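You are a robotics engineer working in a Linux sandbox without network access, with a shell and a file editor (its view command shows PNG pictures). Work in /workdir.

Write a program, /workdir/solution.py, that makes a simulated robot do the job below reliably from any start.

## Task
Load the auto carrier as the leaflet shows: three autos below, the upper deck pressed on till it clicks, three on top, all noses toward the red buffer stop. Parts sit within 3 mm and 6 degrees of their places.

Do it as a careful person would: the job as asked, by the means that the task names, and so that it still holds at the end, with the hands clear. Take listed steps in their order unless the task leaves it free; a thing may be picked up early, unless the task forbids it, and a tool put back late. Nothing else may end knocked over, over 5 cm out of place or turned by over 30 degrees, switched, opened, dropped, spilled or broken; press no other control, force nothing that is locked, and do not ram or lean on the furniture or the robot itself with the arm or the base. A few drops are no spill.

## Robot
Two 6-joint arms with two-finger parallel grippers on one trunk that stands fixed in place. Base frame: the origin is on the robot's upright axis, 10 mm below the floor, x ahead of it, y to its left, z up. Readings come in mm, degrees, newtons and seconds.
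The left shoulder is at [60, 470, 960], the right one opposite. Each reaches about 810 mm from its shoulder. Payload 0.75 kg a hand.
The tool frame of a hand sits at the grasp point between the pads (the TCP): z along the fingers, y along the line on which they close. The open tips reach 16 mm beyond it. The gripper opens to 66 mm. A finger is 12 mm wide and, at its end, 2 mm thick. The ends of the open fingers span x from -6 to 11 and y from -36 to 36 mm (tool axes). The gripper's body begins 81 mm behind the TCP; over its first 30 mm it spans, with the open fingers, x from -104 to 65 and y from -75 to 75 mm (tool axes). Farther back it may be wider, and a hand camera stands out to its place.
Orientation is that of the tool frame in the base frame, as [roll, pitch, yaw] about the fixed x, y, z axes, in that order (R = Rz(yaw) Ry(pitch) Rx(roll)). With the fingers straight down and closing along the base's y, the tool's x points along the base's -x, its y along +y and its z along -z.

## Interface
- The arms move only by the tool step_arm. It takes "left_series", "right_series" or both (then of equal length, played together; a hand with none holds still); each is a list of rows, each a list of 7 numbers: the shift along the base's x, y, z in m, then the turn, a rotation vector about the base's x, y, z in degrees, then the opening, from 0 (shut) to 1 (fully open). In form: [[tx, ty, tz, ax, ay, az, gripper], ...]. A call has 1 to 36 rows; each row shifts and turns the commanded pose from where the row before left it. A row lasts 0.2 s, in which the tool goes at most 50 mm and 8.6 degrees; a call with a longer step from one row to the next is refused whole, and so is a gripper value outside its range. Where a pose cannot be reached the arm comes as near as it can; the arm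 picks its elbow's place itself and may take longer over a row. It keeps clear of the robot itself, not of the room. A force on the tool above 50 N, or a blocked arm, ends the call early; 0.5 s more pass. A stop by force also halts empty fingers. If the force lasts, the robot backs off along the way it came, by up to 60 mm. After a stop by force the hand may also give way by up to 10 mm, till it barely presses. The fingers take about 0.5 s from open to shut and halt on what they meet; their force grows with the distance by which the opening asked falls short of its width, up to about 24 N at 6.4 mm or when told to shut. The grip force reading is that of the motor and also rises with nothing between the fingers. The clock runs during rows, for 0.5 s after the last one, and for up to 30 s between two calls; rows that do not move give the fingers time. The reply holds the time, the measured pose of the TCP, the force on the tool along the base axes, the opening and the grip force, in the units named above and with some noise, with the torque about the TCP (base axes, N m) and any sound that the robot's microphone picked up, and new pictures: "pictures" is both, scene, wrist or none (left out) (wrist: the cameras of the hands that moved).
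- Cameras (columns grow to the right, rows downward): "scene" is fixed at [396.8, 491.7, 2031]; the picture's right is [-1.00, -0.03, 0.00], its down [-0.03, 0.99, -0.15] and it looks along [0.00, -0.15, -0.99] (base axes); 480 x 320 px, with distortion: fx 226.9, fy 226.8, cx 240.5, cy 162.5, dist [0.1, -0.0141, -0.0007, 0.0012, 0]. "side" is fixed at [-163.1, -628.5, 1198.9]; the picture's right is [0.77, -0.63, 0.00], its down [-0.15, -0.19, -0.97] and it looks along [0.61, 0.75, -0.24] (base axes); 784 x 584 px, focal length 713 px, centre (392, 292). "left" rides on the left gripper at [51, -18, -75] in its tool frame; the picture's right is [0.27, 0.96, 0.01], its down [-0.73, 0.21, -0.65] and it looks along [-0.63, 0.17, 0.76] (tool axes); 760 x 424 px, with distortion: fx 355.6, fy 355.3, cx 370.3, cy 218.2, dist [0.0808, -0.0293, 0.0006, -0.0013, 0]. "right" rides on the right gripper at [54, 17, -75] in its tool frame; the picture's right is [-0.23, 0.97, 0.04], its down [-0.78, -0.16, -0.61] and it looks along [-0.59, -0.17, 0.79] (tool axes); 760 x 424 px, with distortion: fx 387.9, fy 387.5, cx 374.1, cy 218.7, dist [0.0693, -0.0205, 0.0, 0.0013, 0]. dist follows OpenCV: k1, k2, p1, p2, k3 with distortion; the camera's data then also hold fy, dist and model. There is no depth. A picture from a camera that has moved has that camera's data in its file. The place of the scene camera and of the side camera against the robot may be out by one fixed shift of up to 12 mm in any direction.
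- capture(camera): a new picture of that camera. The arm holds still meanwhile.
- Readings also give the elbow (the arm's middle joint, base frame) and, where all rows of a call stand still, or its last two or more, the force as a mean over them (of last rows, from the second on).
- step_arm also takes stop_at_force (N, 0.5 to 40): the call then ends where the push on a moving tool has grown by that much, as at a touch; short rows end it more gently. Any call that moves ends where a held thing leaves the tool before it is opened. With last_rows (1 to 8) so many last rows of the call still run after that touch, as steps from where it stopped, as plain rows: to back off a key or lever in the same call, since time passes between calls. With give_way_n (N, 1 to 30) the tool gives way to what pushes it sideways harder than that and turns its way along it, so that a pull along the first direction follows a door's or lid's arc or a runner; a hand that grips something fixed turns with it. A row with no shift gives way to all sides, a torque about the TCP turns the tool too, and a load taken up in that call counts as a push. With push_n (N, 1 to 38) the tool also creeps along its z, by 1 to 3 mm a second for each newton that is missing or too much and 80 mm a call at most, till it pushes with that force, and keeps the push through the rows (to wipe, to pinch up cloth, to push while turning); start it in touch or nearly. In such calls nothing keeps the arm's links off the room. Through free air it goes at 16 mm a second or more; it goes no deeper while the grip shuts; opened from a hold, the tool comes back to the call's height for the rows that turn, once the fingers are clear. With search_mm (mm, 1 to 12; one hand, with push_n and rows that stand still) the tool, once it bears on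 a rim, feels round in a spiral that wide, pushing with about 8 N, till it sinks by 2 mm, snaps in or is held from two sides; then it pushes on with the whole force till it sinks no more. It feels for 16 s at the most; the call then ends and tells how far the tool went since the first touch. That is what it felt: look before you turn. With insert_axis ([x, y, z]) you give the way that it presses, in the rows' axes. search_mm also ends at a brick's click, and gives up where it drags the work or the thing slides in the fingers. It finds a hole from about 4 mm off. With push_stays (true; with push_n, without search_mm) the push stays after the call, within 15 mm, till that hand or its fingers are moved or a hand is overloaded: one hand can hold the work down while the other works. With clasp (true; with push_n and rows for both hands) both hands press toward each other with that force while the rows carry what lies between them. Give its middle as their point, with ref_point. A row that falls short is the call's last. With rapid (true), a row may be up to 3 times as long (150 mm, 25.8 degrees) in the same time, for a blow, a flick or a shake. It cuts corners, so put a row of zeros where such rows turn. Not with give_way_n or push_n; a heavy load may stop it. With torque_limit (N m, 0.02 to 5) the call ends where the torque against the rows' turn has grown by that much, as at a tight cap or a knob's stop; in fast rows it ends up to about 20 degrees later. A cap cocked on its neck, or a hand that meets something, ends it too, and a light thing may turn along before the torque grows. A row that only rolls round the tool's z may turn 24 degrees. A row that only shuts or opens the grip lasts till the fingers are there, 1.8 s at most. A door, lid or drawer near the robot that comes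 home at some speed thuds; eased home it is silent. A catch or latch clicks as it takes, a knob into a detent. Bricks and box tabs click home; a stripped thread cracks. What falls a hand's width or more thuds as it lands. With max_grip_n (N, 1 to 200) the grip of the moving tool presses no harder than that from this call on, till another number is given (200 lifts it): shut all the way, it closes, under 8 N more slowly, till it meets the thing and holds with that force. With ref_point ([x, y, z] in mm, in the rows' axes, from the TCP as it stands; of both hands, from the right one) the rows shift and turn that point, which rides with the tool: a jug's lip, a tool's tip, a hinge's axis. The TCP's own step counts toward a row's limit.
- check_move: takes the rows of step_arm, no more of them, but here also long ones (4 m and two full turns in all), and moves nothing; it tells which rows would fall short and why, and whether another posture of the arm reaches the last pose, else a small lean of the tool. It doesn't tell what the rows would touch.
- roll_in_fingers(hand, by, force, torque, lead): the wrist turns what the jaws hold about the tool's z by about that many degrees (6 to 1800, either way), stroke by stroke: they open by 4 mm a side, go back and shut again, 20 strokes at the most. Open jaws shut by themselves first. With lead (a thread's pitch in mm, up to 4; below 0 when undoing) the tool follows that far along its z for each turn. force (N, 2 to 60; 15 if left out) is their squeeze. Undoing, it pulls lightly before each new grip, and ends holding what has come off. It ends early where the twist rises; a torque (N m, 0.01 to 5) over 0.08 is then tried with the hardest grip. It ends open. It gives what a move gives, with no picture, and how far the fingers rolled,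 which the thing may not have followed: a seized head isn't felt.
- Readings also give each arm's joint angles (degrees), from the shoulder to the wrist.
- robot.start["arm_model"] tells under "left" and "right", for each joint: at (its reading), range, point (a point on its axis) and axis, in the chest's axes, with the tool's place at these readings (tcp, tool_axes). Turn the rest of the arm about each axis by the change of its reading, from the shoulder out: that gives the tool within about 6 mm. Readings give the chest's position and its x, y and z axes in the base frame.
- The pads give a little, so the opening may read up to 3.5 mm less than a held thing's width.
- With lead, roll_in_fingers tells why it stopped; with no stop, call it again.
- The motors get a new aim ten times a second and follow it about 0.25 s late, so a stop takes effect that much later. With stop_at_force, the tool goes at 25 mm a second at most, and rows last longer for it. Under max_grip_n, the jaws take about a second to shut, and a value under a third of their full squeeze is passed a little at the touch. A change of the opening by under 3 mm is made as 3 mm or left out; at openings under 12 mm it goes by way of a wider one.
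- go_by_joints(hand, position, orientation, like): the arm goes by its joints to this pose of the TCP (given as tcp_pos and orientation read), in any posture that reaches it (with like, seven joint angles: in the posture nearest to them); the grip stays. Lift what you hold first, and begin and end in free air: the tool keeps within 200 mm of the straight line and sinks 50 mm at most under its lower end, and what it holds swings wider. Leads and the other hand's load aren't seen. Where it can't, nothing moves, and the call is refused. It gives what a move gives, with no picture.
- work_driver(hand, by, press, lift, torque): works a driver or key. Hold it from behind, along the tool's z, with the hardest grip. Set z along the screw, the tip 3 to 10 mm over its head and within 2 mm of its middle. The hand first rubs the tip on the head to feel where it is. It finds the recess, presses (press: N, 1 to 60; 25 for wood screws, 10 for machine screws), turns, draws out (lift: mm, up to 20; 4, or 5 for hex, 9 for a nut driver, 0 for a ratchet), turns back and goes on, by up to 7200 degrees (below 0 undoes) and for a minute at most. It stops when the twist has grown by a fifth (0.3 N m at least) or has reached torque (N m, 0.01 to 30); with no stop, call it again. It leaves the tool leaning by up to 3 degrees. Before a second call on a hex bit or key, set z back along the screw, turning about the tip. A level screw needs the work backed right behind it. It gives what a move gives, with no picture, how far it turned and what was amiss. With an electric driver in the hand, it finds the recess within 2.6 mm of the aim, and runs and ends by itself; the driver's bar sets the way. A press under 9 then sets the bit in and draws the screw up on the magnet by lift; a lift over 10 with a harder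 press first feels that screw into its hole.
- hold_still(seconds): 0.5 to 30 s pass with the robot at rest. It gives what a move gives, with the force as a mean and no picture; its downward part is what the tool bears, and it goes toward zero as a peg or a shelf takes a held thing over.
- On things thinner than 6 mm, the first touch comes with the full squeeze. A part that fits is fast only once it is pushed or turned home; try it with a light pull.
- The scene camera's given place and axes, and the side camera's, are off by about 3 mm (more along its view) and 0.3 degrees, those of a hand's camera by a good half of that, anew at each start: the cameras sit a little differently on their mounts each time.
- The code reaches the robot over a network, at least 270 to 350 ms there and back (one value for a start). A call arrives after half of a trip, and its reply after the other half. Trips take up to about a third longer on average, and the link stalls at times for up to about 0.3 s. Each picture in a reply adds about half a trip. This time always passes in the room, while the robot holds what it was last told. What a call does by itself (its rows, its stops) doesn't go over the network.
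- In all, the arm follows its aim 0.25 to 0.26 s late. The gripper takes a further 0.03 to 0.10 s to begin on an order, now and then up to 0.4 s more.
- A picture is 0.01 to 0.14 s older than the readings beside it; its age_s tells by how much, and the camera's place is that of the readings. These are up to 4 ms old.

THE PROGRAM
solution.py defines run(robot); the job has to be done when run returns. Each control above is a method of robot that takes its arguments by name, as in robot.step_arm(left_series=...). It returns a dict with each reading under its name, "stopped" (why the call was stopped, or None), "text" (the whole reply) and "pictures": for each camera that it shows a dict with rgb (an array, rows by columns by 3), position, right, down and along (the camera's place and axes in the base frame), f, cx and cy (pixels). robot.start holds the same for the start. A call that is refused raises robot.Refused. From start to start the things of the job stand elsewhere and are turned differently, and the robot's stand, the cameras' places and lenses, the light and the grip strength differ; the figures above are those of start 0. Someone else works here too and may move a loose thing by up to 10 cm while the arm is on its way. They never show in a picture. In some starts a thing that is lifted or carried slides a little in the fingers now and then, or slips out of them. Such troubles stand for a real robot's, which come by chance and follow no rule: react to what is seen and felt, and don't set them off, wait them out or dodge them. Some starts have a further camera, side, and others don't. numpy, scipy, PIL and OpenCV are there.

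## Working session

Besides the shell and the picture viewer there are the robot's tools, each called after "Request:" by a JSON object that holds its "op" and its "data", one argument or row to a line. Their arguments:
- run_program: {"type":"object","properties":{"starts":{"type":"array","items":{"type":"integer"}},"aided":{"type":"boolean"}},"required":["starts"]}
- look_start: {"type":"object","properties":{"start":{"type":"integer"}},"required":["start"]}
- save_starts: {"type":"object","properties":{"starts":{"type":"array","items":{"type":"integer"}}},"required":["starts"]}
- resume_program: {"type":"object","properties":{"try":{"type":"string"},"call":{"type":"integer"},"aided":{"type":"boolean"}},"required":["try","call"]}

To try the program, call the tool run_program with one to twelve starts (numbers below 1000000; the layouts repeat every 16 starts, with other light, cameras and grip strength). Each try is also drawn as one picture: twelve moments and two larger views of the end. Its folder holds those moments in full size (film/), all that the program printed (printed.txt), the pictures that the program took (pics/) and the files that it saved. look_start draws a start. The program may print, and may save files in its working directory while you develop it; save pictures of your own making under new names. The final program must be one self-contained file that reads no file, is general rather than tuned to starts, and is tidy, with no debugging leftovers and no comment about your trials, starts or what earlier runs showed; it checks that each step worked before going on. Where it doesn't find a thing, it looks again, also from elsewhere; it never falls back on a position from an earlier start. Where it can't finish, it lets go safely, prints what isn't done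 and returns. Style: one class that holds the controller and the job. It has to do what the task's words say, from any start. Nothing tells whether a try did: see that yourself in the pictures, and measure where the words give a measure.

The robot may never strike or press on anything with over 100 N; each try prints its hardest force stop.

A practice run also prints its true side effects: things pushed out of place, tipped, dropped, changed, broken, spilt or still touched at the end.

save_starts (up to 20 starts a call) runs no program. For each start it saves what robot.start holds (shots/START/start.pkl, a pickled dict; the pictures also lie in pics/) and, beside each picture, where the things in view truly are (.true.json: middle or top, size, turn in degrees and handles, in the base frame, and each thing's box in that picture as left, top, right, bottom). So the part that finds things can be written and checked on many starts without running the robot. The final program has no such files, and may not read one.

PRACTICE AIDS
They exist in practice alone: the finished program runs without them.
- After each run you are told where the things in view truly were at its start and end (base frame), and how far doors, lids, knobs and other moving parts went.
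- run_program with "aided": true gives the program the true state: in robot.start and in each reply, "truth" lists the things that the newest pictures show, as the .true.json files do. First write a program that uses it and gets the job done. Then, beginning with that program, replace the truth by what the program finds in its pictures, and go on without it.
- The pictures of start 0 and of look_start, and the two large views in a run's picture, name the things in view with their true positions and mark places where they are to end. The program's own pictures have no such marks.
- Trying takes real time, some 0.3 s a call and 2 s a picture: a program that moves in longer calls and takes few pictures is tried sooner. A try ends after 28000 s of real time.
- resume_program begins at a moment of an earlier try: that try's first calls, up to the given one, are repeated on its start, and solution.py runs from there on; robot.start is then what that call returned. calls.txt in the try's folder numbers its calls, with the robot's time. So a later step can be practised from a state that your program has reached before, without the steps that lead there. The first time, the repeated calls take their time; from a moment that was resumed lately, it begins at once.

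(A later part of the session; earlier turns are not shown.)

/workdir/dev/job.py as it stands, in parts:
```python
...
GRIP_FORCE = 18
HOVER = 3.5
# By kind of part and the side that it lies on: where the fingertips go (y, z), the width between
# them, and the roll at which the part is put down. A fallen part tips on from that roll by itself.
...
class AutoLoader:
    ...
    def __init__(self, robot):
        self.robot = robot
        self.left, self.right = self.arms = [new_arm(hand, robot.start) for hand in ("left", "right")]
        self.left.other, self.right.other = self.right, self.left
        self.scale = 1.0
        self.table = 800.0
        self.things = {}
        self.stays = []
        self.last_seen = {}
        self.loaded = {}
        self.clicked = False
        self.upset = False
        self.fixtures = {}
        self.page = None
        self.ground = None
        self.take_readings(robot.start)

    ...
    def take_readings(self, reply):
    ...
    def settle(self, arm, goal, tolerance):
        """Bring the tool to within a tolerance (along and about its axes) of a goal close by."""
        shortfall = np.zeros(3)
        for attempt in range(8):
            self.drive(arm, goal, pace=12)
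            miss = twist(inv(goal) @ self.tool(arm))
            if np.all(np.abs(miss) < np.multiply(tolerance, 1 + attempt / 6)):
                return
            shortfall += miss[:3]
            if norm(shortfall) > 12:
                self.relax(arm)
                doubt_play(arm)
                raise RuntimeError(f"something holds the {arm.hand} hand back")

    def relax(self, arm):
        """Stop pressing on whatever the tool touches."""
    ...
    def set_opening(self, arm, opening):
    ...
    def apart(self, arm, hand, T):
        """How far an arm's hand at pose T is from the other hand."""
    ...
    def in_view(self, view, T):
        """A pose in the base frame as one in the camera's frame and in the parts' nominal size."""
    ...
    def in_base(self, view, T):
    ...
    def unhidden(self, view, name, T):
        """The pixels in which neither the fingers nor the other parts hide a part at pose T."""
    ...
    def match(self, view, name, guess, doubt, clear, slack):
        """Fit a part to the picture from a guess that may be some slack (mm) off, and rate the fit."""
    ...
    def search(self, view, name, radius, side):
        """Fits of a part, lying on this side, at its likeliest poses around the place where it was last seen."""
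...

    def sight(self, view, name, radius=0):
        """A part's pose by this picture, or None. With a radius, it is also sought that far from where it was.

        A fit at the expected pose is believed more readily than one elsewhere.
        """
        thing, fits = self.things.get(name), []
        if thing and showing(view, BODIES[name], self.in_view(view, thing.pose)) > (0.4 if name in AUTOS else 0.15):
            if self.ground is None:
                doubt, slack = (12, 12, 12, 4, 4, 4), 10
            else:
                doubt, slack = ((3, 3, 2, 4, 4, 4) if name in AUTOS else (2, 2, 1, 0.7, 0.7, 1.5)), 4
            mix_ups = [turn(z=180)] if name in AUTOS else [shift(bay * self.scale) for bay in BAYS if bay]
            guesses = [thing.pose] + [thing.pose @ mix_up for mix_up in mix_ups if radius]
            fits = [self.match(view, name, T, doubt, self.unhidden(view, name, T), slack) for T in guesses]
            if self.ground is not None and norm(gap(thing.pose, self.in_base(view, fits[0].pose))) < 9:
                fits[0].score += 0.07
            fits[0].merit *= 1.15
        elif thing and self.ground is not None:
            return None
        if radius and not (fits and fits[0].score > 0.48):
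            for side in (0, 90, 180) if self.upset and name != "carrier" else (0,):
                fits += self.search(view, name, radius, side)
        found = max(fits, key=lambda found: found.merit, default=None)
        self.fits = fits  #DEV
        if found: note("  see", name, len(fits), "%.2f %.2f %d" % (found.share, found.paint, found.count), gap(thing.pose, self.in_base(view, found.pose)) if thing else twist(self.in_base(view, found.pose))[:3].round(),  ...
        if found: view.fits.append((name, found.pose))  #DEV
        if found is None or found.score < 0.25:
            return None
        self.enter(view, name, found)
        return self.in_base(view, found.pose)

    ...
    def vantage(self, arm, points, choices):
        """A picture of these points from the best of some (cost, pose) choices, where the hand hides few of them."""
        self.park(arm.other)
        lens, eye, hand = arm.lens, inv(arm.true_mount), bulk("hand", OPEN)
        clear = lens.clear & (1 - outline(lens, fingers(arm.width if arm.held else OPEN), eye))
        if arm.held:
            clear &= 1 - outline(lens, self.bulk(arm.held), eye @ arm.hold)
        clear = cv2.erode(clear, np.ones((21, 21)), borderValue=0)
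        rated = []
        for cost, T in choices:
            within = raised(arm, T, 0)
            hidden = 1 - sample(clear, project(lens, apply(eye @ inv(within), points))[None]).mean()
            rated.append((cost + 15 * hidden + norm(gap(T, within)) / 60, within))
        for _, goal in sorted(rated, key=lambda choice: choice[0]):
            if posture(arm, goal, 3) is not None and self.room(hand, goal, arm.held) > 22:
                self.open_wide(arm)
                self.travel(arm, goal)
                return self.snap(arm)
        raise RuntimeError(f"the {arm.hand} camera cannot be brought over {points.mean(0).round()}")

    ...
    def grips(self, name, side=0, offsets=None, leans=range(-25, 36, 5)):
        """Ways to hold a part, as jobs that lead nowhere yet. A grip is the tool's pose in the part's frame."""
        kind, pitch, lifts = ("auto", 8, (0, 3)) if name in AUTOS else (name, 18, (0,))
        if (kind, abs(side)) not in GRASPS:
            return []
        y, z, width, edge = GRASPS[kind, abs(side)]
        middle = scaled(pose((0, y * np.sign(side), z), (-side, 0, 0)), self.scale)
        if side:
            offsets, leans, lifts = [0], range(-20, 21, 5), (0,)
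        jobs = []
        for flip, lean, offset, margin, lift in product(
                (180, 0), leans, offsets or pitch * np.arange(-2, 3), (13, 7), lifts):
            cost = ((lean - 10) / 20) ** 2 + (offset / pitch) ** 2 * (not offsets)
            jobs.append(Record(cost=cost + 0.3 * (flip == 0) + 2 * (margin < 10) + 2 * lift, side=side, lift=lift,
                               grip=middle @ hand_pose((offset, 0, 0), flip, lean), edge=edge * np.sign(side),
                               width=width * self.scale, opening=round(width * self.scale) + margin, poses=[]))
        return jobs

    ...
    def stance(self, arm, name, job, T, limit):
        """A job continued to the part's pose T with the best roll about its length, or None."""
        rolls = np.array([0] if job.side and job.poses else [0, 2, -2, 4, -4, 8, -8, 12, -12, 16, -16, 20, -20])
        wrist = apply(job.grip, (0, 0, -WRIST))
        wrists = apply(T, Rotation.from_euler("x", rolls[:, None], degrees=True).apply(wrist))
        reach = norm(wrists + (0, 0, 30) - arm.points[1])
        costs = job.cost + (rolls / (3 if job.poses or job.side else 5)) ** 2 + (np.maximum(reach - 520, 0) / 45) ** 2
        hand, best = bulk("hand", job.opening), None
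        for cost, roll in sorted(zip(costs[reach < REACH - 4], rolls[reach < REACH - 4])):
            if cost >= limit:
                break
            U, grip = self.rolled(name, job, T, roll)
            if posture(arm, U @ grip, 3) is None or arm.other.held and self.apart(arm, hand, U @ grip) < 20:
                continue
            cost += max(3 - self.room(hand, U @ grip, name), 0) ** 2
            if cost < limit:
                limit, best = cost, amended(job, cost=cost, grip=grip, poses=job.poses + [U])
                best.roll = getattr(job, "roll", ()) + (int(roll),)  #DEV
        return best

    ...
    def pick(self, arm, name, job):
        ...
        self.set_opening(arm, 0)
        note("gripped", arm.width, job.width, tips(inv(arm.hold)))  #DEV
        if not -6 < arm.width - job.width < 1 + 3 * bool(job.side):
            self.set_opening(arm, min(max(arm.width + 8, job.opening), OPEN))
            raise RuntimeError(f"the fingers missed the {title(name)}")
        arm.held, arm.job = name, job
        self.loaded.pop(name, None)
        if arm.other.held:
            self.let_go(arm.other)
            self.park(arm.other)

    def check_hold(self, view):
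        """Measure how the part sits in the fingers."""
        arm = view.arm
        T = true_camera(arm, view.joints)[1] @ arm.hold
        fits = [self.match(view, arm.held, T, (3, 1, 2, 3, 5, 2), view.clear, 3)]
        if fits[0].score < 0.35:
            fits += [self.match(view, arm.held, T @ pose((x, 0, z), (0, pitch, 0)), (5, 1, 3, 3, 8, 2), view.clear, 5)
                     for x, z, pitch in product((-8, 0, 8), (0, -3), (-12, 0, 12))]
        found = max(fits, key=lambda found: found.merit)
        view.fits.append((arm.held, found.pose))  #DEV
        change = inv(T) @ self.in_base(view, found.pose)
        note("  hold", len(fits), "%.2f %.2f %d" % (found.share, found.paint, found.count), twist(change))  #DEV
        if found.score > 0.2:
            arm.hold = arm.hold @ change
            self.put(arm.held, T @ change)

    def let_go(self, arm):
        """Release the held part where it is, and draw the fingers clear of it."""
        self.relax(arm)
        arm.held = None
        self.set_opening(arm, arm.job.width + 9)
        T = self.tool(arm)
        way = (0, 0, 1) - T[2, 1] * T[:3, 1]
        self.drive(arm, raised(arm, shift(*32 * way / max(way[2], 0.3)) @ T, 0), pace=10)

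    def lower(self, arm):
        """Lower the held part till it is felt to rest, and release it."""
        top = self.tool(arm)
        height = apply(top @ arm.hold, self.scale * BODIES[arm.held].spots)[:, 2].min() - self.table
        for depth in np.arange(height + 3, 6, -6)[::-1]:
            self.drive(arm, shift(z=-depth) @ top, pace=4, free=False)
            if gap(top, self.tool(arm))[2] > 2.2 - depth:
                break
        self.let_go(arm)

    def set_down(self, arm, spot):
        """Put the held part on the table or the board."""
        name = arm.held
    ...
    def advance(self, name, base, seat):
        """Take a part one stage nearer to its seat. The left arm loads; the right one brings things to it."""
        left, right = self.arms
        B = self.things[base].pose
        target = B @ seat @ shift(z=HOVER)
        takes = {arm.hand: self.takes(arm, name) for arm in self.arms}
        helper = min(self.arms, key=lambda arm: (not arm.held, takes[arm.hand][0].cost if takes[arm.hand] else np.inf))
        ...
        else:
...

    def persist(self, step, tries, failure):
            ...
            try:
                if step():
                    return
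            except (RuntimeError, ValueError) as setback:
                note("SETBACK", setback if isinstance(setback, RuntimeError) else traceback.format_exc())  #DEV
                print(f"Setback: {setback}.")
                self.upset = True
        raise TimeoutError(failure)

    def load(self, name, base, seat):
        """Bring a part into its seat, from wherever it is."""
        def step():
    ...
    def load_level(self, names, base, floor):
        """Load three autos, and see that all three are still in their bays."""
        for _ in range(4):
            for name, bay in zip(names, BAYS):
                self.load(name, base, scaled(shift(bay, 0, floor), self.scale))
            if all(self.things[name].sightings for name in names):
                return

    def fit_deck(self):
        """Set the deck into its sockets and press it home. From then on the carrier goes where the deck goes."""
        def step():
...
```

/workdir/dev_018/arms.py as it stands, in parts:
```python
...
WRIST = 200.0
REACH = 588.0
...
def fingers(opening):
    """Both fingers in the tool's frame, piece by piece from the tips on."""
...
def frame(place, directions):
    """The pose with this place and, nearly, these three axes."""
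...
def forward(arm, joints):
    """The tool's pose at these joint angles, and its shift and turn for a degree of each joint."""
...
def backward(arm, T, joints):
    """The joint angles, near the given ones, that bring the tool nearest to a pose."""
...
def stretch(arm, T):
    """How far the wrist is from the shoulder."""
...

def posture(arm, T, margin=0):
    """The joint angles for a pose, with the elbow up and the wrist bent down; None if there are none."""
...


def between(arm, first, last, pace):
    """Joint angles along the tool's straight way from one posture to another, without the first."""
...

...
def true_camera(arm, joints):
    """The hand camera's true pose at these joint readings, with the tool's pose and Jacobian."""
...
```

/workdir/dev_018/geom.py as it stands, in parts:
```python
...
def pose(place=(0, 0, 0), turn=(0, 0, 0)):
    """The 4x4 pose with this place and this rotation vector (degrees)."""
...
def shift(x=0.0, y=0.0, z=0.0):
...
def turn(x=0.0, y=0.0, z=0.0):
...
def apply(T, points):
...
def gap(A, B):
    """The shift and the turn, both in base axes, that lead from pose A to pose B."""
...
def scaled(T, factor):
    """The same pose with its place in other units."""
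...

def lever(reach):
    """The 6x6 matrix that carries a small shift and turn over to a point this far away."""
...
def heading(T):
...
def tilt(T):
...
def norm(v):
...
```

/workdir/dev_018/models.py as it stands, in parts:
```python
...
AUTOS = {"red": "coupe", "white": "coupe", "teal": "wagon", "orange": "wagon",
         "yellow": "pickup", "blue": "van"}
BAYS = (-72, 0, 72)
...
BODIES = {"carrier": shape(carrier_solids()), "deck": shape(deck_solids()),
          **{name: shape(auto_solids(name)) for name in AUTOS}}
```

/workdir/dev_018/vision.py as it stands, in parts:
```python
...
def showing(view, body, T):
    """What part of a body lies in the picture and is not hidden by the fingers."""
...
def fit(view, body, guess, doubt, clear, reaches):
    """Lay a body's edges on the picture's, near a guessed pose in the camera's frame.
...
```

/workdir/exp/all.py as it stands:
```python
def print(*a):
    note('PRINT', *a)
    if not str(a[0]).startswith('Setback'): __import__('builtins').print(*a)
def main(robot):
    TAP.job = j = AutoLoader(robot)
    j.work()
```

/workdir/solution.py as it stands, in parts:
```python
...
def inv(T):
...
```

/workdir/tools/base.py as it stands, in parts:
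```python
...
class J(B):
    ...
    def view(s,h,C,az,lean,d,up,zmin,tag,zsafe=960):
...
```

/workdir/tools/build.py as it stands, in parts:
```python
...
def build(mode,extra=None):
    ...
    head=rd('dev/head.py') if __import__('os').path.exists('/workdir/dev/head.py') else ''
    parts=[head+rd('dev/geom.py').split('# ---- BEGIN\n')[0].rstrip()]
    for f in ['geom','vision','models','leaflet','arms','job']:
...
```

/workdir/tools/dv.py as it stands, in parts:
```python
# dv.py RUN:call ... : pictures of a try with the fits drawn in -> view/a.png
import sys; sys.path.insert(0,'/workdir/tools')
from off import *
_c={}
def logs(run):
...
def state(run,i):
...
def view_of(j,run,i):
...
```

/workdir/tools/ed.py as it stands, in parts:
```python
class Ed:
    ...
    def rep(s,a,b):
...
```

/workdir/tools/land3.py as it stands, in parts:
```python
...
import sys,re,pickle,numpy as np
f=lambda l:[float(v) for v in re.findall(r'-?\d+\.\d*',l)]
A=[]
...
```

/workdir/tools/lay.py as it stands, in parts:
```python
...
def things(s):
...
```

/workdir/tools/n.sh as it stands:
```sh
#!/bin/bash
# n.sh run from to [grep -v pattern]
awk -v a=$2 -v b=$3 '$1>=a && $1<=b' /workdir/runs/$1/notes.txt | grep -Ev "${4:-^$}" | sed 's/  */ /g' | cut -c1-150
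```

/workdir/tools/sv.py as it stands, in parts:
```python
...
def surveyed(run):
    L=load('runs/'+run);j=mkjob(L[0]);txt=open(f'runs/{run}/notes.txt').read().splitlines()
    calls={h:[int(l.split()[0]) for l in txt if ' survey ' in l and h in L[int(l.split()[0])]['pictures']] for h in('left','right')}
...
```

```bash
cd /workdir; export OMP_NUM_THREADS=1 OPENBLAS_NUM_THREADS=1; cat tools/tap.py | head -60; sed -n 1,275p dev/vision.py
```

```text
# ---- BEGIN
import pickle, time, traceback
NOTES = []
TAP = Record(calls=[], views=None, shots={}, states={})
def keep(j):
    lens = [vars(a).pop('lens') for a in j.arms]
    TAP.states[len(TAP.calls)] = pickle.dumps({k: v for k, v in vars(j).items() if k not in ('robot', 'rough', 'fits')})
    j.left.lens, j.right.lens = lens
np.set_printoptions(suppress=True, precision=2, linewidth=220)
def note(*a):
    NOTES.append('%d ' % len(TAP.calls) + ' '.join('%.2f' % x if isinstance(x, (float, np.floating)) else str(x) for x in a))
def shot(view):
    view.call = len(TAP.calls)
    TAP.shots[view.call] = (view.pose, view.fits)
    if TAP.views is not None: TAP.views.append(view)
def packed(reply):
    out = dict(reply); out['pictures'] = {}
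    for k, v in (reply.get('pictures') or {}).items():
        j = cv2.imencode('.jpg', np.asarray(v['rgb'])[..., ::-1], [cv2.IMWRITE_JPEG_QUALITY, 96, cv2.IMWRITE_JPEG_SAMPLING_FACTOR, cv2.IMWRITE_JPEG_SAMPLING_FACTOR_444])[1]
        out['pictures'][k] = dict(v, rgb=j)
    return out
def unpacked(reply):
    return dict(reply, pictures={k: dict(v, rgb=np.ascontiguousarray(cv2.imdecode(v['rgb'], 1)[..., ::-1])) for k, v in reply['pictures'].items()})
class Tap:
    def __init__(s, robot):
        s.r = robot; s.Refused = robot.Refused; TAP.calls.clear(); NOTES.clear()
        s.first = packed(robot.start); s.start = unpacked(s.first)
    def __getattr__(s, name):
        def call(**kw):
            rep = packed(getattr(s.r, name)(**kw)); rep['call'] = (name, kw); TAP.calls.append(rep)
            return unpacked(rep)
        return call
def tapped(robot, main):
    t = Tap(robot); t0 = time.time(); c0 = time.process_time()
    try: main(t)
    except Exception: print(traceback.format_exc()[-90:]); note(traceback.format_exc())
    finally:
        pickle.dump([t.first] + TAP.calls, open('log.pkl', 'wb')); pickle.dump((TAP.shots, TAP.states), open('dbg.pkl', 'wb')); open('notes.txt', 'w').write('\n'.join(NOTES) + '\n')
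        print('calls', len(TAP.calls), 'pics', sum(bool(c['pictures']) for c in TAP.calls), 'real %.0f cpu %.0f' % (time.time() - t0, time.process_time() - c0))
from geom import *
# ---- BEGIN
# ---------------------------------------------------------------- shapes

PAINT = {
    "red": (140, 30, 22), "orange": (180, 90, 22), "yellow": (180, 142, 26),
    "teal": (32, 98, 90), "blue": (32, 54, 115), "white": (180, 172, 156),
    "glass": (26, 29, 30), "tyre": (20, 18, 16), "load bed": (98, 66, 36),
    "chock": (145, 112, 28), "floor": (84, 75, 64), "sill": (140, 133, 123),
    "oxide": (72, 28, 20), "buffer": (110, 21, 16), "plinth": (50, 30, 20),
}


def slab(x, y, half_length, half_width, bottom, top):
    """The corners of an upright box."""
    return [(x + a * half_length, y + b * half_width, z) for a in (1, -1) for b in (1, -1) for z in (bottom, top)]


def across(*points):
    """These corners together with their mirror images on the other flank."""
    return [(x, side * y, z) for x, y, z in points for side in (1, -1)]


def shape(solids):
    """A body made of convex solids, each given as (paint, corners)."""
    planes, first, spots, ways = [], [], [], []
    for _, corners in solids:
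        hull = ConvexHull(corners)
        first.append(len(planes))
        planes.extend(np.unique(hull.equations.round(5), axis=0))
        for i, k in np.ndindex(hull.neighbors.shape):
            j = hull.neighbors[i, k]
            if i < j and hull.equations[i, :3] @ hull.equations[j, :3] < 0.999:
                a, b = hull.points[np.delete(hull.simplices[i], k)]
                length = norm(b - a)
                count = int(min(length / 1.4, 4 * np.sqrt(length)))
                spots += [a + (b - a) * (n + 0.5) / count for n in range(count)]
                ways += [(b - a) / length] * count
    return Record(solids=[np.array(c, float) for _, c in solids],
                  paints=np.array([list(PAINT).index(p) for p, _ in solids]),
                  planes=np.array(planes), first=np.array(first),
                  spots=np.array(spots), ways=np.array(ways))


def lying(body, side):
    """A body's pose, rolled over by the angle side, in a level frame on the ground under its middle."""
    _, y, z = apply(turn(x=side), body.spots).T
    return shift(0, -(y.min() + y.max()) / 2, -z.min() if side else 0) @ turn(x=side)


def cast(body, eye, rays):
    """For each ray from the eye: where it meets the body (in ray lengths) and on which paint."""
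    room = -(body.planes[:, :3] @ eye + body.planes[:, 3]).astype(np.float32)
    slope = body.planes[:, :3].astype(np.float32) @ rays.T.astype(np.float32)
    reach = room[:, None] / (slope + 1e-12)
    depth, paint = np.full(len(rays), np.inf), np.full(len(rays), -1)
    for a, b, colour in zip(body.first, [*body.first[1:], None], body.paints):
        enter = np.where(slope[a:b] < 0, reach[a:b], -np.inf).max(0)
        leave = np.where(slope[a:b] < 0, np.inf, reach[a:b]).min(0)
        hit = (enter < leave) & (enter < depth) & (enter > 0)
        depth[hit], paint[hit] = enter[hit], colour
    return depth, paint


# -------------------------------------------------------------- pictures

def tone(rgb):
    """Colours as two hue axes and a damped brightness, so that shade changes them little."""
    rgb = np.asarray(rgb, np.float32)
    light = norm(rgb)[..., None] + 25
    hues = np.float32([[1.3, -1.3, 0], [0.55, 0.55, -1.1]])
    return np.concatenate([np.log(rgb + light / 5 + 8) @ hues.T, 0.33 * np.log(light)], -1)


TONES = tone(list(PAINT.values()))
STRESS = np.float32([1, 1, 1.7])


def likeness(tones, paint):
    """How much these tones look like a paint, from 0 to 1. Strong and dark hues vary the most."""
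    aim = TONES[paint]
    spread = 0.13 + 0.2 * norm(aim[:2]) + max(1.6 - aim[2], 0)
    return np.exp(-0.5 * np.square((tones - aim) / np.float32([spread, spread, 0.14])).sum(-1))


def develop(picture):
    """A picture freed of lens distortion, with its lens matrix."""
    K = np.array([[picture["f"], 0, picture["cx"] - 0.5],
                  [0, picture.get("fy", picture["f"]), picture["cy"] - 0.5], [0, 0, 1]])
    rgb = np.asarray(picture["rgb"], np.float32)
    size = rgb.shape[1::-1]
    lens = np.array(picture.get("dist", np.zeros(5)), float)
    u, v = cv2.initUndistortRectifyMap(K, lens, None, K, size, cv2.CV_32F)
    rgb = cv2.remap(rgb, u, v, cv2.INTER_LINEAR, borderMode=cv2.BORDER_REPLICATE)
    clear = (u > 1) & (v > 1) & (u < size[0] - 2) & (v < size[1] - 2)
    return Record(rgb=rgb, smooth=cv2.GaussianBlur(rgb, (3, 3), 0.7), K=K, clear=clear.astype(np.uint8))


def project(view, points):
    """Pixels of points that are given in the camera's frame."""
    p = points @ view.K.T
    return p[..., :2] / np.maximum(p[..., 2:], 1.0)


def sample(image, pixels):
    """The image's values at these pixels (rows by columns by 2); zero outside it."""
    return cv2.remap(image, pixels.astype(np.float32), None, cv2.INTER_LINEAR)


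def outline(view, body, T, margin=0):
    """The mask of the pixels that a body covers."""
    mask = np.zeros(view.clear.shape, np.uint8)
    for corners in body.solids:
        pixels = np.clip(project(view, apply(T, corners)), -2e4, 2e4)
        cv2.fillConvexPoly(mask, cv2.convexHull(pixels.round().astype(np.int32)), 1)
    return cv2.dilate(mask, np.ones((2 * margin + 1,) * 2, np.uint8))


def showing(view, body, T):
    """What part of a body lies in the picture and is not hidden by the fingers."""
    return sample(view.clear, project(view, apply(T, body.spots))[None]).mean()


def visible_edges(view, body, T, clear):
    """The body's edge points at which one paint meets another, or the background, in this view."""
    spots = apply(T, body.spots)
    keep = (spots[:, 2] > 10) & (sample(clear, project(view, spots)[None])[0] > 0)
    spots, ways = body.spots[keep], body.ways[keep]
    eye = inv(T)[:3, 3]
    rays = spots - eye
    aside = np.cross(rays, ways)
    facing = norm(aside) / norm(rays)
    aside *= (0.6 / view.K[0, 0] / np.maximum(facing, 1e-6))[:, None]
    depth, paint = cast(body, eye, np.r_[rays - aside, rays + aside])
    depth, paint = depth.reshape(2, -1), paint.reshape(2, -1)
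    behind = (1 - depth.min(0)) * norm(rays)
    good = (paint[0] != paint[1]) & (np.abs(behind) < 2.0) & (facing > 0.25)
    return Record(spots=spots[good], ways=ways[good], paints=paint[:, good])


def edge_matches(view, edges, T, clear, reach):
    """Across each edge point: where the picture has edges, and how well their colours suit it."""
    spots = apply(T, edges.spots)
    pixels = project(view, spots)
    along = project(view, apply(T, edges.spots + edges.ways)) - pixels
    weight = np.minimum(norm(along) / 2, 1)
    along /= norm(along)[:, None]
    normal = np.c_[-along[:, 1], along[:, 0]]
    steps = np.arange(-reach - 2, reach + 2.1, 0.5)
    lines = pixels[:, None] + steps[:, None] * normal[:, None]
    rgb = sum(sample(view.rgb, lines + k * along[:, None]) for k in (-1.2, 0, 1.2)) / 3
    seen = sample(clear, lines) > 0
    slope = norm(rgb[:, 4:] + rgb[:, 3:-1] - rgb[:, 1:-3] - rgb[:, :-4])
    low, mid, high = slope[:, 1:-3], slope[:, 2:-2], slope[:, 3:-1]
    peak = (mid > low) & (mid >= high) & (mid > 10) & seen[:, :-8] & seen[:, 8:]
    offset = steps[4:-4] + 0.25 * (high - low) / np.maximum(2 * mid - low - high, 1e-3) * peak
    tones = tone(rgb)
    known = edges.paints >= 0
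    apart = norm(tones - TONES[edges.paints][:, :, None])
    both = known.all(0)
    apart = np.where(both[:, None], apart, np.minimum(apart, 1.0) * known[:, :, None])
    contrast = np.where(both, norm(TONES[edges.paints[0]] - TONES[edges.paints[1]]), 0.25)
    side = (apart[0] - apart[1]) / contrast[:, None]
    sharp = mid / np.maximum(cv2.dilate(slope, np.ones((1, 9)))[:, 2:-2], 1)
    suit = np.clip(side[:, 8:] - side[:, :-8], 0, 1) * peak * sharp
    pull = normal @ view.K[:2, :2] / spots[:, 2:]
    pull = np.c_[pull, -(pull * spots[:, :2]).sum(1) / spots[:, 2]] @ T[:3, :3]
    jacobian = np.c_[pull, np.radians(np.cross(edges.spots, pull))]
    return Record(offset=offset, suit=suit, weight=weight, jacobian=jacobian)


def fit(view, body, guess, doubt, clear, reaches):
    """Lay a body's edges on the picture's, near a guessed pose in the camera's frame.

    doubt gives how far off the guess may be, along and about the body's axes. The result has
    the pose, the share of the visible edges that were met, and the information on the pose.
    """
    T, prior = guess, np.diag(1 / np.square(doubt, dtype=float))
    for reach in reaches:
        edges = visible_edges(view, body, T, clear)
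        if len(edges.spots) < 12:
            return Record(pose=T, share=0.0, count=0, info=np.zeros((6, 6)))
        match = edge_matches(view, edges, T, clear, reach)
        J, drift, step = match.jacobian, twist(inv(guess) @ T), np.zeros(6)
        for width in np.geomspace(reach / 2, max(reach / 6, 0.6), 8):
            miss = match.offset - (J @ step)[:, None]
            votes = match.suit ** 2 * np.exp(-0.5 * (miss / width) ** 2)
            total = votes.sum(1)
            aim = (votes * match.offset).sum(1) / (total + 1e-9)
            weight = match.weight * total / (total + 0.15) / (1 + width ** 2)
            info = J.T @ (J * weight[:, None])
            step = np.linalg.solve(info + prior, J.T @ (weight * aim) - prior @ drift)
        T = T @ pose(step[:3], step[3:])
    miss = match.offset - (J @ step)[:, None]
    met = (np.minimum(2 * match.suit, 1) * np.exp(-0.5 * miss ** 2)).max(1)
    return Record(pose=T, share=np.average(met, weights=match.weight), count=met @ match.weight, info=info)


def rays_through(view, T, columns, rows):
    """The eye and the rays through these pixels, in the frame of a body at pose T."""
    return inv(T)[:3, 3], np.c_[columns, rows, np.ones(len(rows))] @ inv(view.K).T @ T[:3, :3]


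def agreement(view, body, T, clear):
    """How well the picture has the body's paints where they belong, from 0 to 1. Its first paint counts most."""
    rows, columns = np.nonzero(outline(view, body, T) & clear)
    if len(rows) < 50:
        return 0.0
    some = np.random.default_rng(0).integers(len(rows), size=600)
    paints = cast(body, *rays_through(view, T, columns[some], rows[some]))[1]
    tones, paints = tone(view.smooth[rows[some], columns[some]])[paints >= 0], paints[paints >= 0]
    if not len(paints):
        return 0.0
    tones -= np.clip(np.median(tones - TONES[paints], 0), (-0.06, -0.12, -0.25), (0.06, 0.12, 0.1))
    kinds, counts = np.unique(paints, return_counts=True)
    likes = np.array([likeness(tones[paints == paint], paint).mean() for paint in kinds])
    counts[kinds == body.paints[0]] += len(paints) // 3
    return np.prod((likes + 0.02) ** (counts / counts.sum()))


def plan_view(view, centre, radius, cell):
    """A square grid of points in a level plane, and their pixels."""
    steps = np.arange(-radius, radius, cell)
    grid = centre + np.stack(np.meshgrid(steps, steps, [0]), -1)[:, :, 0]
    return grid, project(view, apply(inv(view.pose), grid))


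def likely_poses(view, body, centre, radius, scale, count, side):
    """The poses around a centre at which the picture's paints and edges lie most as a body's do.

    The body stands upright, or lies rolled over by the angle side.
    """
    half = np.abs(body.spots).max(0)
    cell, pitch = (1.8, 12) if half[0] < 60 else (3.0, 3)
    size = 2 * int(norm(half) / cell) + 3
    steps = (np.arange(2 * size) - size + 0.5) * cell / 2
    x, y = np.meshgrid(steps, steps)
    rest = lying(body, side)
    near = np.abs(y) < norm(half[1:])
    depth, paints = cast(body, apply(inv(rest), (0, 0, 1e4)),
                         np.c_[x[near], y[near], np.full(near.sum(), -1e4)] @ rest[:3, :3])
    top = scale * 1e4 * (1 - np.percentile(depth[paints >= 0], 30))
    grid, pixels = plan_view(view, centre + (0, 0, top), radius, scale * cell / 2)
    tones, seen = tone(sample(view.smooth, pixels)), cv2.erode(sample(view.clear, pixels), np.ones((3, 3)))
    kinds, counts = np.unique(paints[paints >= 0], return_counts=True)
    stencils = np.zeros((*x.shape, len(kinds)), np.float32)
    stencils[near] = paints[:, None] == kinds
    likes = np.dstack([likeness(tones, paint) - 0.25 for paint in kinds])
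    layers = cv2.split(halved(np.dstack([likes, grain(tones * STRESS * 14)]) * seen[..., None]))
    yaws, scores = np.arange(0, 360, pitch), []
    for yaw in yaws:
        turned = cv2.warpAffine(stencils, cv2.getRotationMatrix2D((size - 0.5,) * 2, -float(yaw), 1), x.shape)
        lines = grain(3 * turned)
        pattern = halved(np.dstack([turned / np.sqrt(counts) / np.sqrt(counts).sum(),
                                    0.4 * lines / np.square(lines).sum()]))
        scores.append(sum(cv2.filter2D(layer, -1, part, borderType=cv2.BORDER_CONSTANT)
                          for layer, part in zip(layers, cv2.split(pattern))))
    score, best, places = np.max(scores, 0), np.argmax(scores, 0), halved(grid) - (0, 0, top)
    poses, least = [], max(0.5 * score.max(), 0.05)
    while len(poses) < count and score.max() > least:
        at = np.unravel_index(score.argmax(), score.shape)
        poses.append(pose(places[at], (0, 0, yaws[best[at]])) @ scaled(rest, scale))
        score[norm(places - places[at]) < 15] = 0
    return poses


def grain(image):
    """Where an image has edges, the cosine and sine of twice their direction."""
    x, y = np.atleast_3d(cv2.Sobel(image, -1, 1, 0) / 4, cv2.Sobel(image, -1, 0, 1) / 4)
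    field = np.dstack([(x * x - y * y).sum(2), 2 * (x * y).sum(2)]) / (1 + (x * x + y * y).sum(2, keepdims=True))
    return cv2.GaussianBlur(field, (0, 0), 0.8)


def halved(image):
    return cv2.resize(image, None, fx=0.5, fy=0.5, interpolation=cv2.INTER_AREA)
```

```bash
cd /workdir; export OMP_NUM_THREADS=1 OPENBLAS_NUM_THREADS=1; cat > tools/h1.py <<'E'
# strategies for check_hold against the truth
import sys,re; sys.path.insert(0,'/workdir/tools')
from dv import *
import dv
f=lambda l:[float(v) for v in re.findall(r'-?\d+\.\d*',l)]
out=[]
for run in sys.argv[2:]:
    run=run[5:];dv._c.clear();L,sh,st=logs(run)
    def at(i,n):
        for r in L[i::-1]:
            for t in r.get('truth') or []:
                if t['name'].startswith(n) and 'model' in t['name']: return t
    for l in open(f'runs/{run}/notes.txt'):
        w=l.split()
        if len(w)<3: continue
        if w[1]=='pick': hand,name=w[2],w[3];hold0=None
        if w[1]=='gripped': gi=int(w[0])
        if w[1]=='hold' and name!='deck' and hand=='left':
            i=int(w[0]);j=state(run,i);v=view_of(j,run,i);v.pose=sh[i][0]
            if hold0 is None:
                c=f(l)[-6:];hold0=inv(v.pose)@j.in_base(v,sh[i][1][0][1])@inv(pose(c[:3],c[3:]))
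                j.take_readings(L[gi]);P=true_camera(j.left,j.left.joints)[0]@hold0;t0=at(gi,name)
            T=v.pose@hold0;res={'none':(T,0,0)}
            def put(k,fd): res[k]=(j.in_base(v,fd.pose),fd.score,fd.merit)
            put('t0',j.match(v,name,T,(3,1,.3,.5,.5,2),v.clear,3))
            put('t1',j.match(v,name,T,(3,1,.6,1,1,2),v.clear,3))
            put('cur',j.match(v,name,T,(3,1,2,3,5,2),v.clear,3))
            put('all',max([j.match(v,name,T@pose((x,0,z),(0,p,0)),(5,1,3,3,8,2),v.clear,5) for x,z,p in product((-8,0,8),(0,-3),(-12,0,12))],key=lambda q:q.merit))
            out.append((run,i,name,P,t0,at(i,name),res))
pickle.dump(out,open(sys.argv[1],'wb'))
E
(python3 tools/h1.py /tmp/h1a.pkl runs/018_start3[3578] & python3 tools/h1.py /tmp/h1b.pkl runs/018_start39 runs/018_start4* ; wait)
cat > tools/h2.py <<'E'
import sys; sys.path.insert(0,'/workdir/tools')
from off import *
np.set_printoptions(precision=1,suppress=True)
D=sum((pickle.load(open(p,'rb')) for p in ('/tmp/h1a.pkl','/tmp/h1b.pkl')),[])
def err(T,P,t0,t):
    d=(apply(T,(0,0,8))-t['centre'])-(apply(P,(0,0,8))-t0['centre']);return np.r_[d@T[:3,:3],tilt(T)-t['tilt']]
for k in D[0][-1]:
    E=np.array([err(d[-1][k][0],*d[3:6]) for d in D]);print(k,'mean',E.mean(0),'sd',E.std(0),'score %.2f'%np.mean([d[-1][k][1] for d in D]))
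for k in ('t0','t1','cur'): print(k,np.percentile([d[-1]['all'][2]/d[-1][k][2]*100 for d in D],[10,50,75,90,97,100]))
for d in D:
    r=d[-1];e=err(r['none'][0],*d[3:6])
    if abs(e[3])>3 or r['all'][2]/r['t0'][2]>1.3: print(d[0][-2:],d[1],d[2],d[5]['tilt'],e,err(r['t0'][0],*d[3:6]),err(r['all'][0],*d[3:6]),'%.2f %.2f'%(r['t0'][1],r['all'][2]/r['t0'][2]))
E
python3 tools/h2.py
```

```text
none mean [-0.5  0.3  0.6 -0. ] sd [1.3 1.4 1.3 1.1] score 0.00
t0 mean [-0.6  0.2  0.8 -0.2] sd [1.3 1.5 1.4 1. ] score 0.32
t1 mean [-0.5  0.2  1.  -0.3] sd [1.3 1.5 1.4 1.3] score 0.33
cur mean [-0.5  0.3  1.2 -0.1] sd [1.4 1.5 1.7 2. ] score 0.33
all mean [-0.5  0.2  0.7 -0.1] sd [1.5 1.5 2.4 2.3] score 0.34
t0 [ 99.4 106.  111.9 121.9 132.  145.8]
t1 [ 98.6 103.5 107.3 116.2 123.1 130.5]
cur [ 99.9 102.6 105.7 108.6 117.5 144.5]
35 69 red 2 [-0.4 -0.5 -0.   3.5] [-0.1 -0.6 -0.2  1.2] [ 0.1 -0.8  0.1 -1.1] 0.35 1.18
35 71 red 3 [-0.5  0.6  0.4  3.1] [-0.3  0.5  0.2  1.4] [-0.3  0.3  0.3 -1.4] 0.36 1.12
35 269 blue 5 [ 0.6  0.5 -0.9 -1.7] [ 0.5  0.9 -1.  -2.6] [ 0.2  0.7  0.  -3.3] 0.17 1.32
35 273 blue 9 [ 1.1 -0.   0.  -1.6] [ 0.9  0.2  0.  -2.2] [ 1.6  0.2 -2.2 -4. ] 0.18 1.46
35 279 blue 23 [ 1.1 -0.1  0.3 -1.3] [ 1.3  0.3  0.2 -0.4] [0.5 0.  1.6 0.1] 0.18 1.33
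35 286 blue 8 [ 0.3  0.5 -0.4 -0.5] [ 0.2  0.9 -0.4 -1.3] [ 0.6  0.9 -2.  -2. ] 0.19 1.32
38 93 teal 0 [-1.1  4.2  1.2  0.1] [0.3 3.7 1.7 0.9] [0.8 4.1 3.6 1.2] 0.32 1.37
38 96 teal 2 [-1.2  4.3  1.5 -0.2] [0.1 3.8 2.  0.1] [ 0.6  4.3  3.7 -1.3] 0.35 1.36
39 152 yellow 1 [-2.2 -1.5  4.5  3.1] [-0.9 -1.3  4.3  1.5] [-2.  -1.7  2.6  0. ] 0.37 1.18
41 226 blue 4 [-0.6  1.5  1.3 -3.2] [-0.2  2.5  1.1 -3.6] [-0.2  2.7  0.7 -1.8] 0.24 1.22
43 50 red 6 [ 2.   1.9  0.6 -3.5] [ 0.7  1.9  1.7 -2.7] [ 1.4  2.1 -0.1  0.2] 0.32 1.22
```

```bash
cd /workdir; tools/n.sh 018_start35 267 292 drive; tools/n.sh 018_start33 50 60;  tools/n.sh 018_start33 122 134
```

```text
267 gripped 20.40 21.72 [-0.66 -0.11 4.81]
269 hold 19 0.45 0.45 74 [-0.58 -0.42 0.93 -4.29 1.18 0.31]
269 see deck 1 0.75 0.80 260 [-0.98 0.39 -0.75 0.3 0.16 0.1 ] 
273 hold 19 0.46 0.51 75 [-0.11 -0.09 0.21 -0.11 0.18 -0.06]
273 see deck 1 0.70 0.76 207 [ 0.02 -0.07 -0.32 -0.04 0.16 0.11] 
273 miss [-0.59 0.67 3.89 -0.59 0.8 4.13]
274 miss [ 0.6 -1.17 -1.17 0.6 -1.16 -1.17]
277 hold 19 0.42 0.48 77 [ 2.99 0.98 -5.01 1.87 -22.4 -2.84]
277 see deck 1 0.71 0.73 218 [-0.18 0.26 -0.11 -0.14 0.34 0.09] 
277 miss [ 1.52 -0.33 4.08 4.13 1.57 -8.82]
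279 hold 19 0.50 0.44 92 [ 0.46 -0.71 -2.5 -2.56 19.09 1.55]
279 see deck 1 0.73 0.78 135 [-0.03 -0.47 0.09 -0.14 0.33 0.02] 
279 miss [-0.3 -0.61 -5.19 1.53 -1.29 5.76]
283 hold 19 0.45 0.51 76 [-3.48 -0.35 6.91 0.5 2.94 1.54]
283 see deck 1 0.75 0.77 200 [ 0.25 0.06 -0.1 -0.91 -0.29 -0.21] 
283 miss [-2.47 -0.56 10.39 -2.38 -1.63 12.63]
286 hold 19 0.44 0.48 77 [-0.26 0.13 0.26 0.41 0.04 0.45]
286 see deck 1 0.72 0.71 216 [-0.13 0.06 -0.18 0.18 0.48 0.12] 
286 miss [ 0.65 -0.03 2.64 0.66 -0.2 2.11]
287 miss [-0.89 -0.22 -0.51 -0.89 -0.3 -0.48]
292 see blue 16 0.62 0.62 154 [ 1.21 0.06 -4.06 -0.63 5.41 -0.4 ] 
292 see deck 1 0.77 0.77 374 [-0.32 0.13 0.85 0.31 -0.12 -0.06] 
292 seated? blue [-0.23 1.05 -1.02 -4.05 0.79 -0.05]
50 drive left 4 [541.56 396.71 925.42] err [ 0.11 0.39 -1.88 0.19 0.07 0.01]
51 see red 14 0.54 0.63 221 [0.59 1.27 1.98 4.23 2.52 0.41] 
51 see carrier 1 0.51 0.75 387 [ 0.09 0.47 0.65 0.28 -0.16 0.14] 
51 seated? red [-0.55 0.49 2.83 -1.78 3.45 0.6 ]
51 pick left orange 0.73 side 0 roll (0, 0) [ 0. -0. 3.19] lean 10.00 33
52 drive left 33 [431.6 80.75 871.03] err [-0.52 1.09 0.66 0.13 -0.08 -0.45]
53 see orange 8 0.63 0.65 354 [ 0.22 0.97 -1.56 0.94 -2.27 0.43] 
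54 drive left 3 [431.21 81.29 847.16] err [ 1.1 0.68 -2.16 0.28 -0.01 0.26]
55 see orange 6 0.56 0.52 288 [ 1.55 0.58 -1.65 0.78 -7.12 0.37] 
55 misfit orange 27.07
56 drive left 2 [431.1 81.48 830.84] err [-0.13 -0.81 0.11 -0.14 0.06 -0.07]
57 drive left 1 [431.1 81.48 824.84] err [ 0.66 -0.15 -0.11 0.13 -0.11 -0.14]
58 gripped 19.20 20.47 [ 0.03 -0. 3.05]
59 drive left 32 [534.6 329.96 884.36] err [-0.57 -0.86 -1.23 -0.13 -0.21 0.63]
60 hold 19 0.57 0.53 214 [ 0.57 0.99 -0.11 3.56 -1.12 0.1 ]
60 see carrier 1 0.62 0.76 241 [-0.15 0.83 0.15 0.28 0.32 -0. ] 
122 drive left 4 [537.24 325.08 898.78] err [-0.72 -0.26 -0.01 -0.08 -0.16 -0.13]
123 drive left 13 [526.85 323.3 985.86] err [ 2.15 -0.11 -2.05 0.13 -0.04 -0.28]
124 see deck 3 0.87 0.82 535 [ 1.04 0.27 -2.71 -0.49 -0.77 -0.12] 
124 seated? deck [ 0.1 -1.66 1.46 -1.04 0.13 -0.07]
125 drive left 15 [537.6 338.4 919.19] err [ 1.76 -0.57 3.52 -0.11 -0.44 -0.45]
126 see deck 1 0.77 0.81 376 [-1.53 -0.22 0.48 -0.17 1.06 0.13] 
127 drive left 4 [536.75 338.27 894.68] err [-1. -0.35 -1.77 -0.14 0.11 0.15]
128 drive left 1 [536.75 338.27 881.68] err [-0.17 0.34 1.81 0.12 -0.16 -0.01]
129 push 8 [ 0.38 0.43 -1.28 0.19 -0.38 0.04]
130 push 16 [ 1.28 0.36 -1.19 0.07 -0.87 -0.05]
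131 push 23 [ 2.99 0.12 -1.7 -0.11 -1.65 -0.04]
132 text heard: snap
132 push 30 [ 6.2 -0.61 -2.81 -0.31 -2.53 -0.03]
133 drive left 5 [536.75 338.27 904.68] err [-1.28 0.12 -5.09 -0.1 -0.11 -0.08]
134 drive left 15 [526.98 323.64 983.21] err [ 2.11 1.65 1.36 0.13 -0.42 0.33]
```

```bash
cd /workdir; export OMP_NUM_THREADS=1 OPENBLAS_NUM_THREADS=1; cat > /tmp/e.py <<'E'
import sys; sys.path.insert(0,'/workdir/tools')
from ed import Ed
with Ed('dev/arms.py') as e:
    e.between('def posture(arm, T, margin=0):','def between(','''def posture(arm, T, roomy=False):
    """The joint angles for a pose, with the elbow up and the wrist bent down; None if there are none.

    A roomy posture leaves the joints room for corrections. Any other may fall a little short at their limits.
    """
    if not 240 + 20 * roomy < stretch(arm, T) < REACH + 10 - 9 * roomy:
        return None
    x, y, _ = apply(T, (0, 0, -WRIST)) - arm.points[1]
    swing = np.degrees(np.arctan2(y, x)) * arm.directions[0, 2]
    joints = backward(arm, T, np.array([swing, 25, 75, 0, 80, (swing + heading(T)) % 360 - 180]))
    joints = (joints + 180) % 360 - 180
    low, high = arm.limits.T + arm.offsets
    inside = np.all(np.minimum(joints - low, high - joints) > ((5, 5, 5, 5, 5, 11) if roomy else -3))
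    bent = joints[4] > 8 + 11 * roomy and abs(joints[3]) < 90 - 9 * roomy
    if inside and bent and norm(gap(forward(arm, joints)[0], T)) < 0.1:
        return np.clip(joints, low + 1, high - 1)
    return None


''')
with Ed('dev/job.py') as e:
    e.rep('posture(arm, goal, 3)','posture(arm, goal, roomy=True)')
    e.rep('''            if posture(arm, U @ grip, 3) is None or arm.other.held and self.apart(arm, hand, U @ grip) < 20:''',
          '''            if posture(arm, U @ grip, roomy=True) is None or arm.other.held and self.apart(arm, hand, U @ grip) < 20:''')
    e.rep('HOVER = 3.5\n','')
    e.rep('target = B @ seat @ shift(z=HOVER)','target = B @ seat @ shift(z=2 if name in AUTOS else 3.5)')
    e.rep('''        """Measure how the part sits in the fingers."""''','''        """Measure how the part sits in the fingers. That it has slid is believed only of a much better fit."""''')
    e.rep('''        fits = [self.match(view, arm.held, T, (3, 1, 2, 3, 5, 2), view.clear, 3)]
        if fits[0].score < 0.35:''','''        doubt, trust = ((3, 1, 0.4, 0.6, 0.6, 2), 1.5) if arm.held in AUTOS else ((3, 1, 2, 3, 5, 2), 1.1)
        fits = [self.match(view, arm.held, T, doubt, view.clear, 3)]
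        fits[0].merit *= trust
        if fits[0].score * trust < 0.4:''')
    e.rep('''        self.relax(arm)
        arm.held = None
        self.set_opening(arm, arm.job.width + 9)''','''        arm.held = None
        self.set_opening(arm, arm.job.width + 9)''')
    e.rep('''            self.let_go(arm.other)
''','''            self.relax(arm.other)
            self.let_go(arm.other)
''')
    e.rep('''                break
        self.let_go(arm)

    def set_down''','''                break
        self.relax(arm)
        self.let_go(arm)

    def set_down''')
    e.between('    def sight(self, view, name, radius=0):','        self.fits = fits  #DEV','''    def sight(self, view, name, radius=0):
        """A part's pose by this picture, or None. With a radius, it is also sought that far from where it was.

        A fit at the expected pose is believed more readily than one elsewhere, and rules out
        those that differ from it mainly in depth.
        """
        thing, fits, confirmed = self.things.get(name), [], False
        if thing and showing(view, BODIES[name], self.in_view(view, thing.pose)) > (0.4 if name in AUTOS else 0.15):
            if self.ground is None:
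                doubt, slack = (12, 12, 12, 4, 4, 4), 10
            else:
                doubt, slack = ((3, 3, 2, 4, 4, 4) if name in AUTOS else (2, 2, 1, 0.7, 0.7, 1.5)), 4
            mix_ups = [turn(z=180)] if name in AUTOS else [shift(bay * self.scale) for bay in BAYS if bay]
            guesses = [thing.pose] + [thing.pose @ mix_up for mix_up in mix_ups if radius]
            fits = [self.match(view, name, T, doubt, self.unhidden(view, name, T), slack) for T in guesses]
            if self.ground is not None and norm(gap(thing.pose, self.in_base(view, fits[0].pose))) < 9:
                fits[0].score += 0.07
                confirmed = fits[0].score > 0.3
            fits[0].merit *= 1.15
        elif thing and self.ground is not None:
            return None
        if radius and not (fits and fits[0].score > 0.48):
            for side in (0, 90, 180) if self.upset and name != "carrier" else (0,):
                fits += self.search(view, name, radius, side)
        if confirmed:
            fits = [found for found in fits if not in_line(fits[0].pose, found.pose)]
        found = max(fits, key=lambda found: found.merit, default=None)
''')
    e.rep('''            if all(self.things[name].sightings for name in names):
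                return
''','''            if all(self.things[name].sightings for name in names):
                return
        raise TimeoutError(f"the autos do not stay in their bays on the {base}")
''')
    e.rep('''        for _ in range(4):
            for name, bay in zip(names, BAYS):''','''        for _ in range(6):
            for name, bay in zip(names, BAYS):''')
    e.rep('''        self.upset = False
''','''        self.upset = False
        self.setbacks = 0
''')
    e.rep('''        jobs = []
        for flip, lean,''','''        jobs, chance = [], np.random.default_rng(self.setbacks)
        for flip, lean,''')
    e.rep('''            cost = ((lean - 10) / 20) ** 2 + (offset / pitch) ** 2 * (not offsets)
''','''            cost = ((lean - 10) / 20) ** 2 + (offset / pitch) ** 2 * (not offsets)
            cost += 3 * (chance.random() * self.setbacks > 1)
''')
    e.rep('''        """Ways to hold a part, as jobs that lead nowhere yet. A grip is the tool's pose in the part's frame."""''',
'''        """Ways to hold a part, as jobs that lead nowhere yet. A grip is the tool's pose in the part's frame.

        After repeated setbacks the costs are shuffled, so that other ways get their turn.
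        """''')
    e.rep('''                if step():
                    return
''','''                if step():
                    self.setbacks = 0
                    return
''')
    e.rep('''                self.upset = True
        raise''','''                self.upset = True
                self.setbacks += 1
        raise''')
with Ed('dev/geom.py') as e:
    e.rep('def lever(reach):','''def in_line(A, B):
    """Whether two poses in a camera's frame lie well apart on one line of sight."""
    return norm(gap(A, scaled(B, A[2, 3] / B[2, 3]))[:3]) < 5 and abs(A[2, 3] - B[2, 3]) > 7


def lever(reach):''')
E
cat tools/ed.py; python3 /tmp/e.py; grep -n "def posture\|def between\|def sight\|self.fits = fits" dev/*.py; cat > tools/q2.py <<'E'
import sys; sys.path.insert(0,'/workdir/tools')
from dv import *
np.set_printoptions(precision=1,suppress=True);J.note=print
run='018_start33';j=state(run,160)
for i in (157,159,161,163,165):
    v=view_of(j,run,i);j.sight(v,'blue',130);print('   first %.2f'%j.fits[0].score)
E
python3 tools/q2.py
```

```text
class Ed:
    def __init__(s,p): s.p='/workdir/'+p;s.s=open(s.p).read()
    def __enter__(s): return s
    def __exit__(s,t,*a):
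        if t is None: open(s.p,'w').write(s.s)
    def rep(s,a,b):
        assert s.s.count(a)==1,(s.s.count(a),a)
        s.s=s.s.replace(a,b)
    def between(s,a,b,new):
        assert s.s.count(a)==1,(s.s.count(a),a)
        i=s.s.index(a);k=s.s.index(b,i) if b else len(s.s);s.s=s.s[:i]+new+s.s[k:]
dev/arms.py:136:def posture(arm, T, roomy=False):
dev/arms.py:155:def between(arm, first, last, pace):
dev/job.py:254:    def sight(self, view, name, radius=0):
dev/job.py:281:        self.fits = fits  #DEV
  see blue 16 0.66 0.71 152 [ 2.7 -0.5 -0.   1.5 -7.4 -4.5] 
   first 0.47
  see blue 2 0.76 0.68 216 [ 0.2 -1.5 -0.6 -3.2 -2.8 -2.2] 
   first 0.59
  see blue 14 0.61 0.56 133 [ 0.6  1.2  1.6 -0.1 -2.7  0.7] 
   first 0.38
  see blue 17 0.48 0.54 114 [-0.3 -0.1 -0.1  4.1  1.   0.1] 
   first 0.33
  see blue 14 0.62 0.58 133 [-1.4  2.1  3.2  0.8  4.8  5.3] 
  misfit blue 83.8335829848156
   first 0.39
```

```bash
cd /workdir; export OMP_NUM_THREADS=1 OPENBLAS_NUM_THREADS=1; cat dev/head.py; cat tools/build.py; cat > dev/head.py <<'E'
# ---- BEGIN
"""Loads the model auto carrier as its leaflet shows: three autos below, the upper deck, three on top.

The hand cameras read the leaflet and find the parts, by laying models of them on the pictures.
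All sightings together also tell how the arms differ from their readings, how large the parts are
and how high the table is. The left arm loads; the right one brings it what it cannot take itself.
Each part is looked at in its seat, and is taken up again if it does not sit right.

Lengths are in mm, angles in degrees and forces in N. Poses are 4x4 matrices.
"""

from functools import cache
from itertools import permutations, product
from types import SimpleNamespace as Record

import cv2
import numpy as np
from scipy.spatial import ConvexHull
from scipy.spatial.transform import Rotation
E
python3 tools/build.py dev exp/all.py; head -30 solution.py; cat tools/p1.py | head -30
```

```text
# build.py final | dev [extra.py] [out]
import sys,re
def build(mode,extra=None):
    rd=lambda f:open('/workdir/'+f).read()
    head=rd('dev/head.py') if __import__('os').path.exists('/workdir/dev/head.py') else ''
    parts=[head+rd('dev/geom.py').split('# ---- BEGIN\n')[0].rstrip()]
    for f in ['geom','vision','models','leaflet','arms','job']:
        try: parts.append(rd(f'dev/{f}.py').split('# ---- BEGIN\n')[1].rstrip())
        except FileNotFoundError: pass
    s='\n\n\n'.join(parts)+'\n'
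    if mode=='final': return ''.join(l for l in s.splitlines(True) if not l.rstrip().endswith('#DEV'))
    s+=rd('tools/tap.py')
    s+=rd(extra) if extra else '\nmain = run\n'
    return s+'\ndef run(robot): tapped(robot, main)\n'
if __name__=='__main__':
    open('/workdir/solution.py','w').write(build(sys.argv[1],*sys.argv[2:3]))
# ---- BEGIN
"""Loads the model auto carrier as its leaflet shows: three autos below, the upper deck, three on top.

The hand cameras read the leaflet and find the parts, by laying models of them on the pictures.
All sightings together also tell how the arms differ from their readings, how large the parts are
and how high the table is. The left arm loads; the right one brings it what it cannot take itself.
Each part is looked at in its seat, and is taken up again if it does not sit right.

Lengths are in mm, angles in degrees and forces in N. Poses are 4x4 matrices.
"""

from functools import cache
from itertools import permutations, product
from types import SimpleNamespace as Record

import cv2
import numpy as np
from scipy.spatial import ConvexHull
from scipy.spatial.transform import Rotation
from functools import cache
from itertools import permutations, product
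from types import SimpleNamespace as Record

import cv2
import numpy as np
from scipy.spatial import ConvexHull
from scipy.spatial.transform import Rotation


# ----------------------------------------------------------------- poses
from stand import *
for s in range(16):
    j=layout(s)
    j.fixtures["clutter"] = CLUTTER, facing(j.things["deck"].pose, turn(z=90))
    C=j.things['carrier'].pose;CC=[C,C@turn(z=180)]
    f=lambda p:p and '%.1f %s off %d lean %d o%d'%(p[0].cost,p[0].roll,tips(p[0].grip)[0],np.degrees(np.arcsin(p[0].grip[2,0])).round(),p[0].opening)
    t=time.time();a=j.plan(j.left,'deck',j.takes(j.left,'deck'),CC);b=j.plan_handover();c=None
    autos=''.join(str(min(int((j.takes(j.right,n)+[Record(cost=9)])[0].cost),9)) for n in AUTOS)
    if b:
        r=j.right;B=b[0];d=distance(bulk('hand',47),B.poses[0]@B.grip,*j.stand)
        r.held='deck';r.hold=inv(B.grip);H=B.poses[1];r.job=B;r.joints=posture(r,H@B.grip);j.put('deck',H)
        c=j.plan(j.left,'deck',j.takes(j.left,'deck'),CC)
    print(s,autos,f(a),'|',f(b),b and (round(d),round(H[2,3]-j.table)),'|',f(c),'%.1fs'%(time.time()-t))cat: dev/head.py: No such file or directory
```

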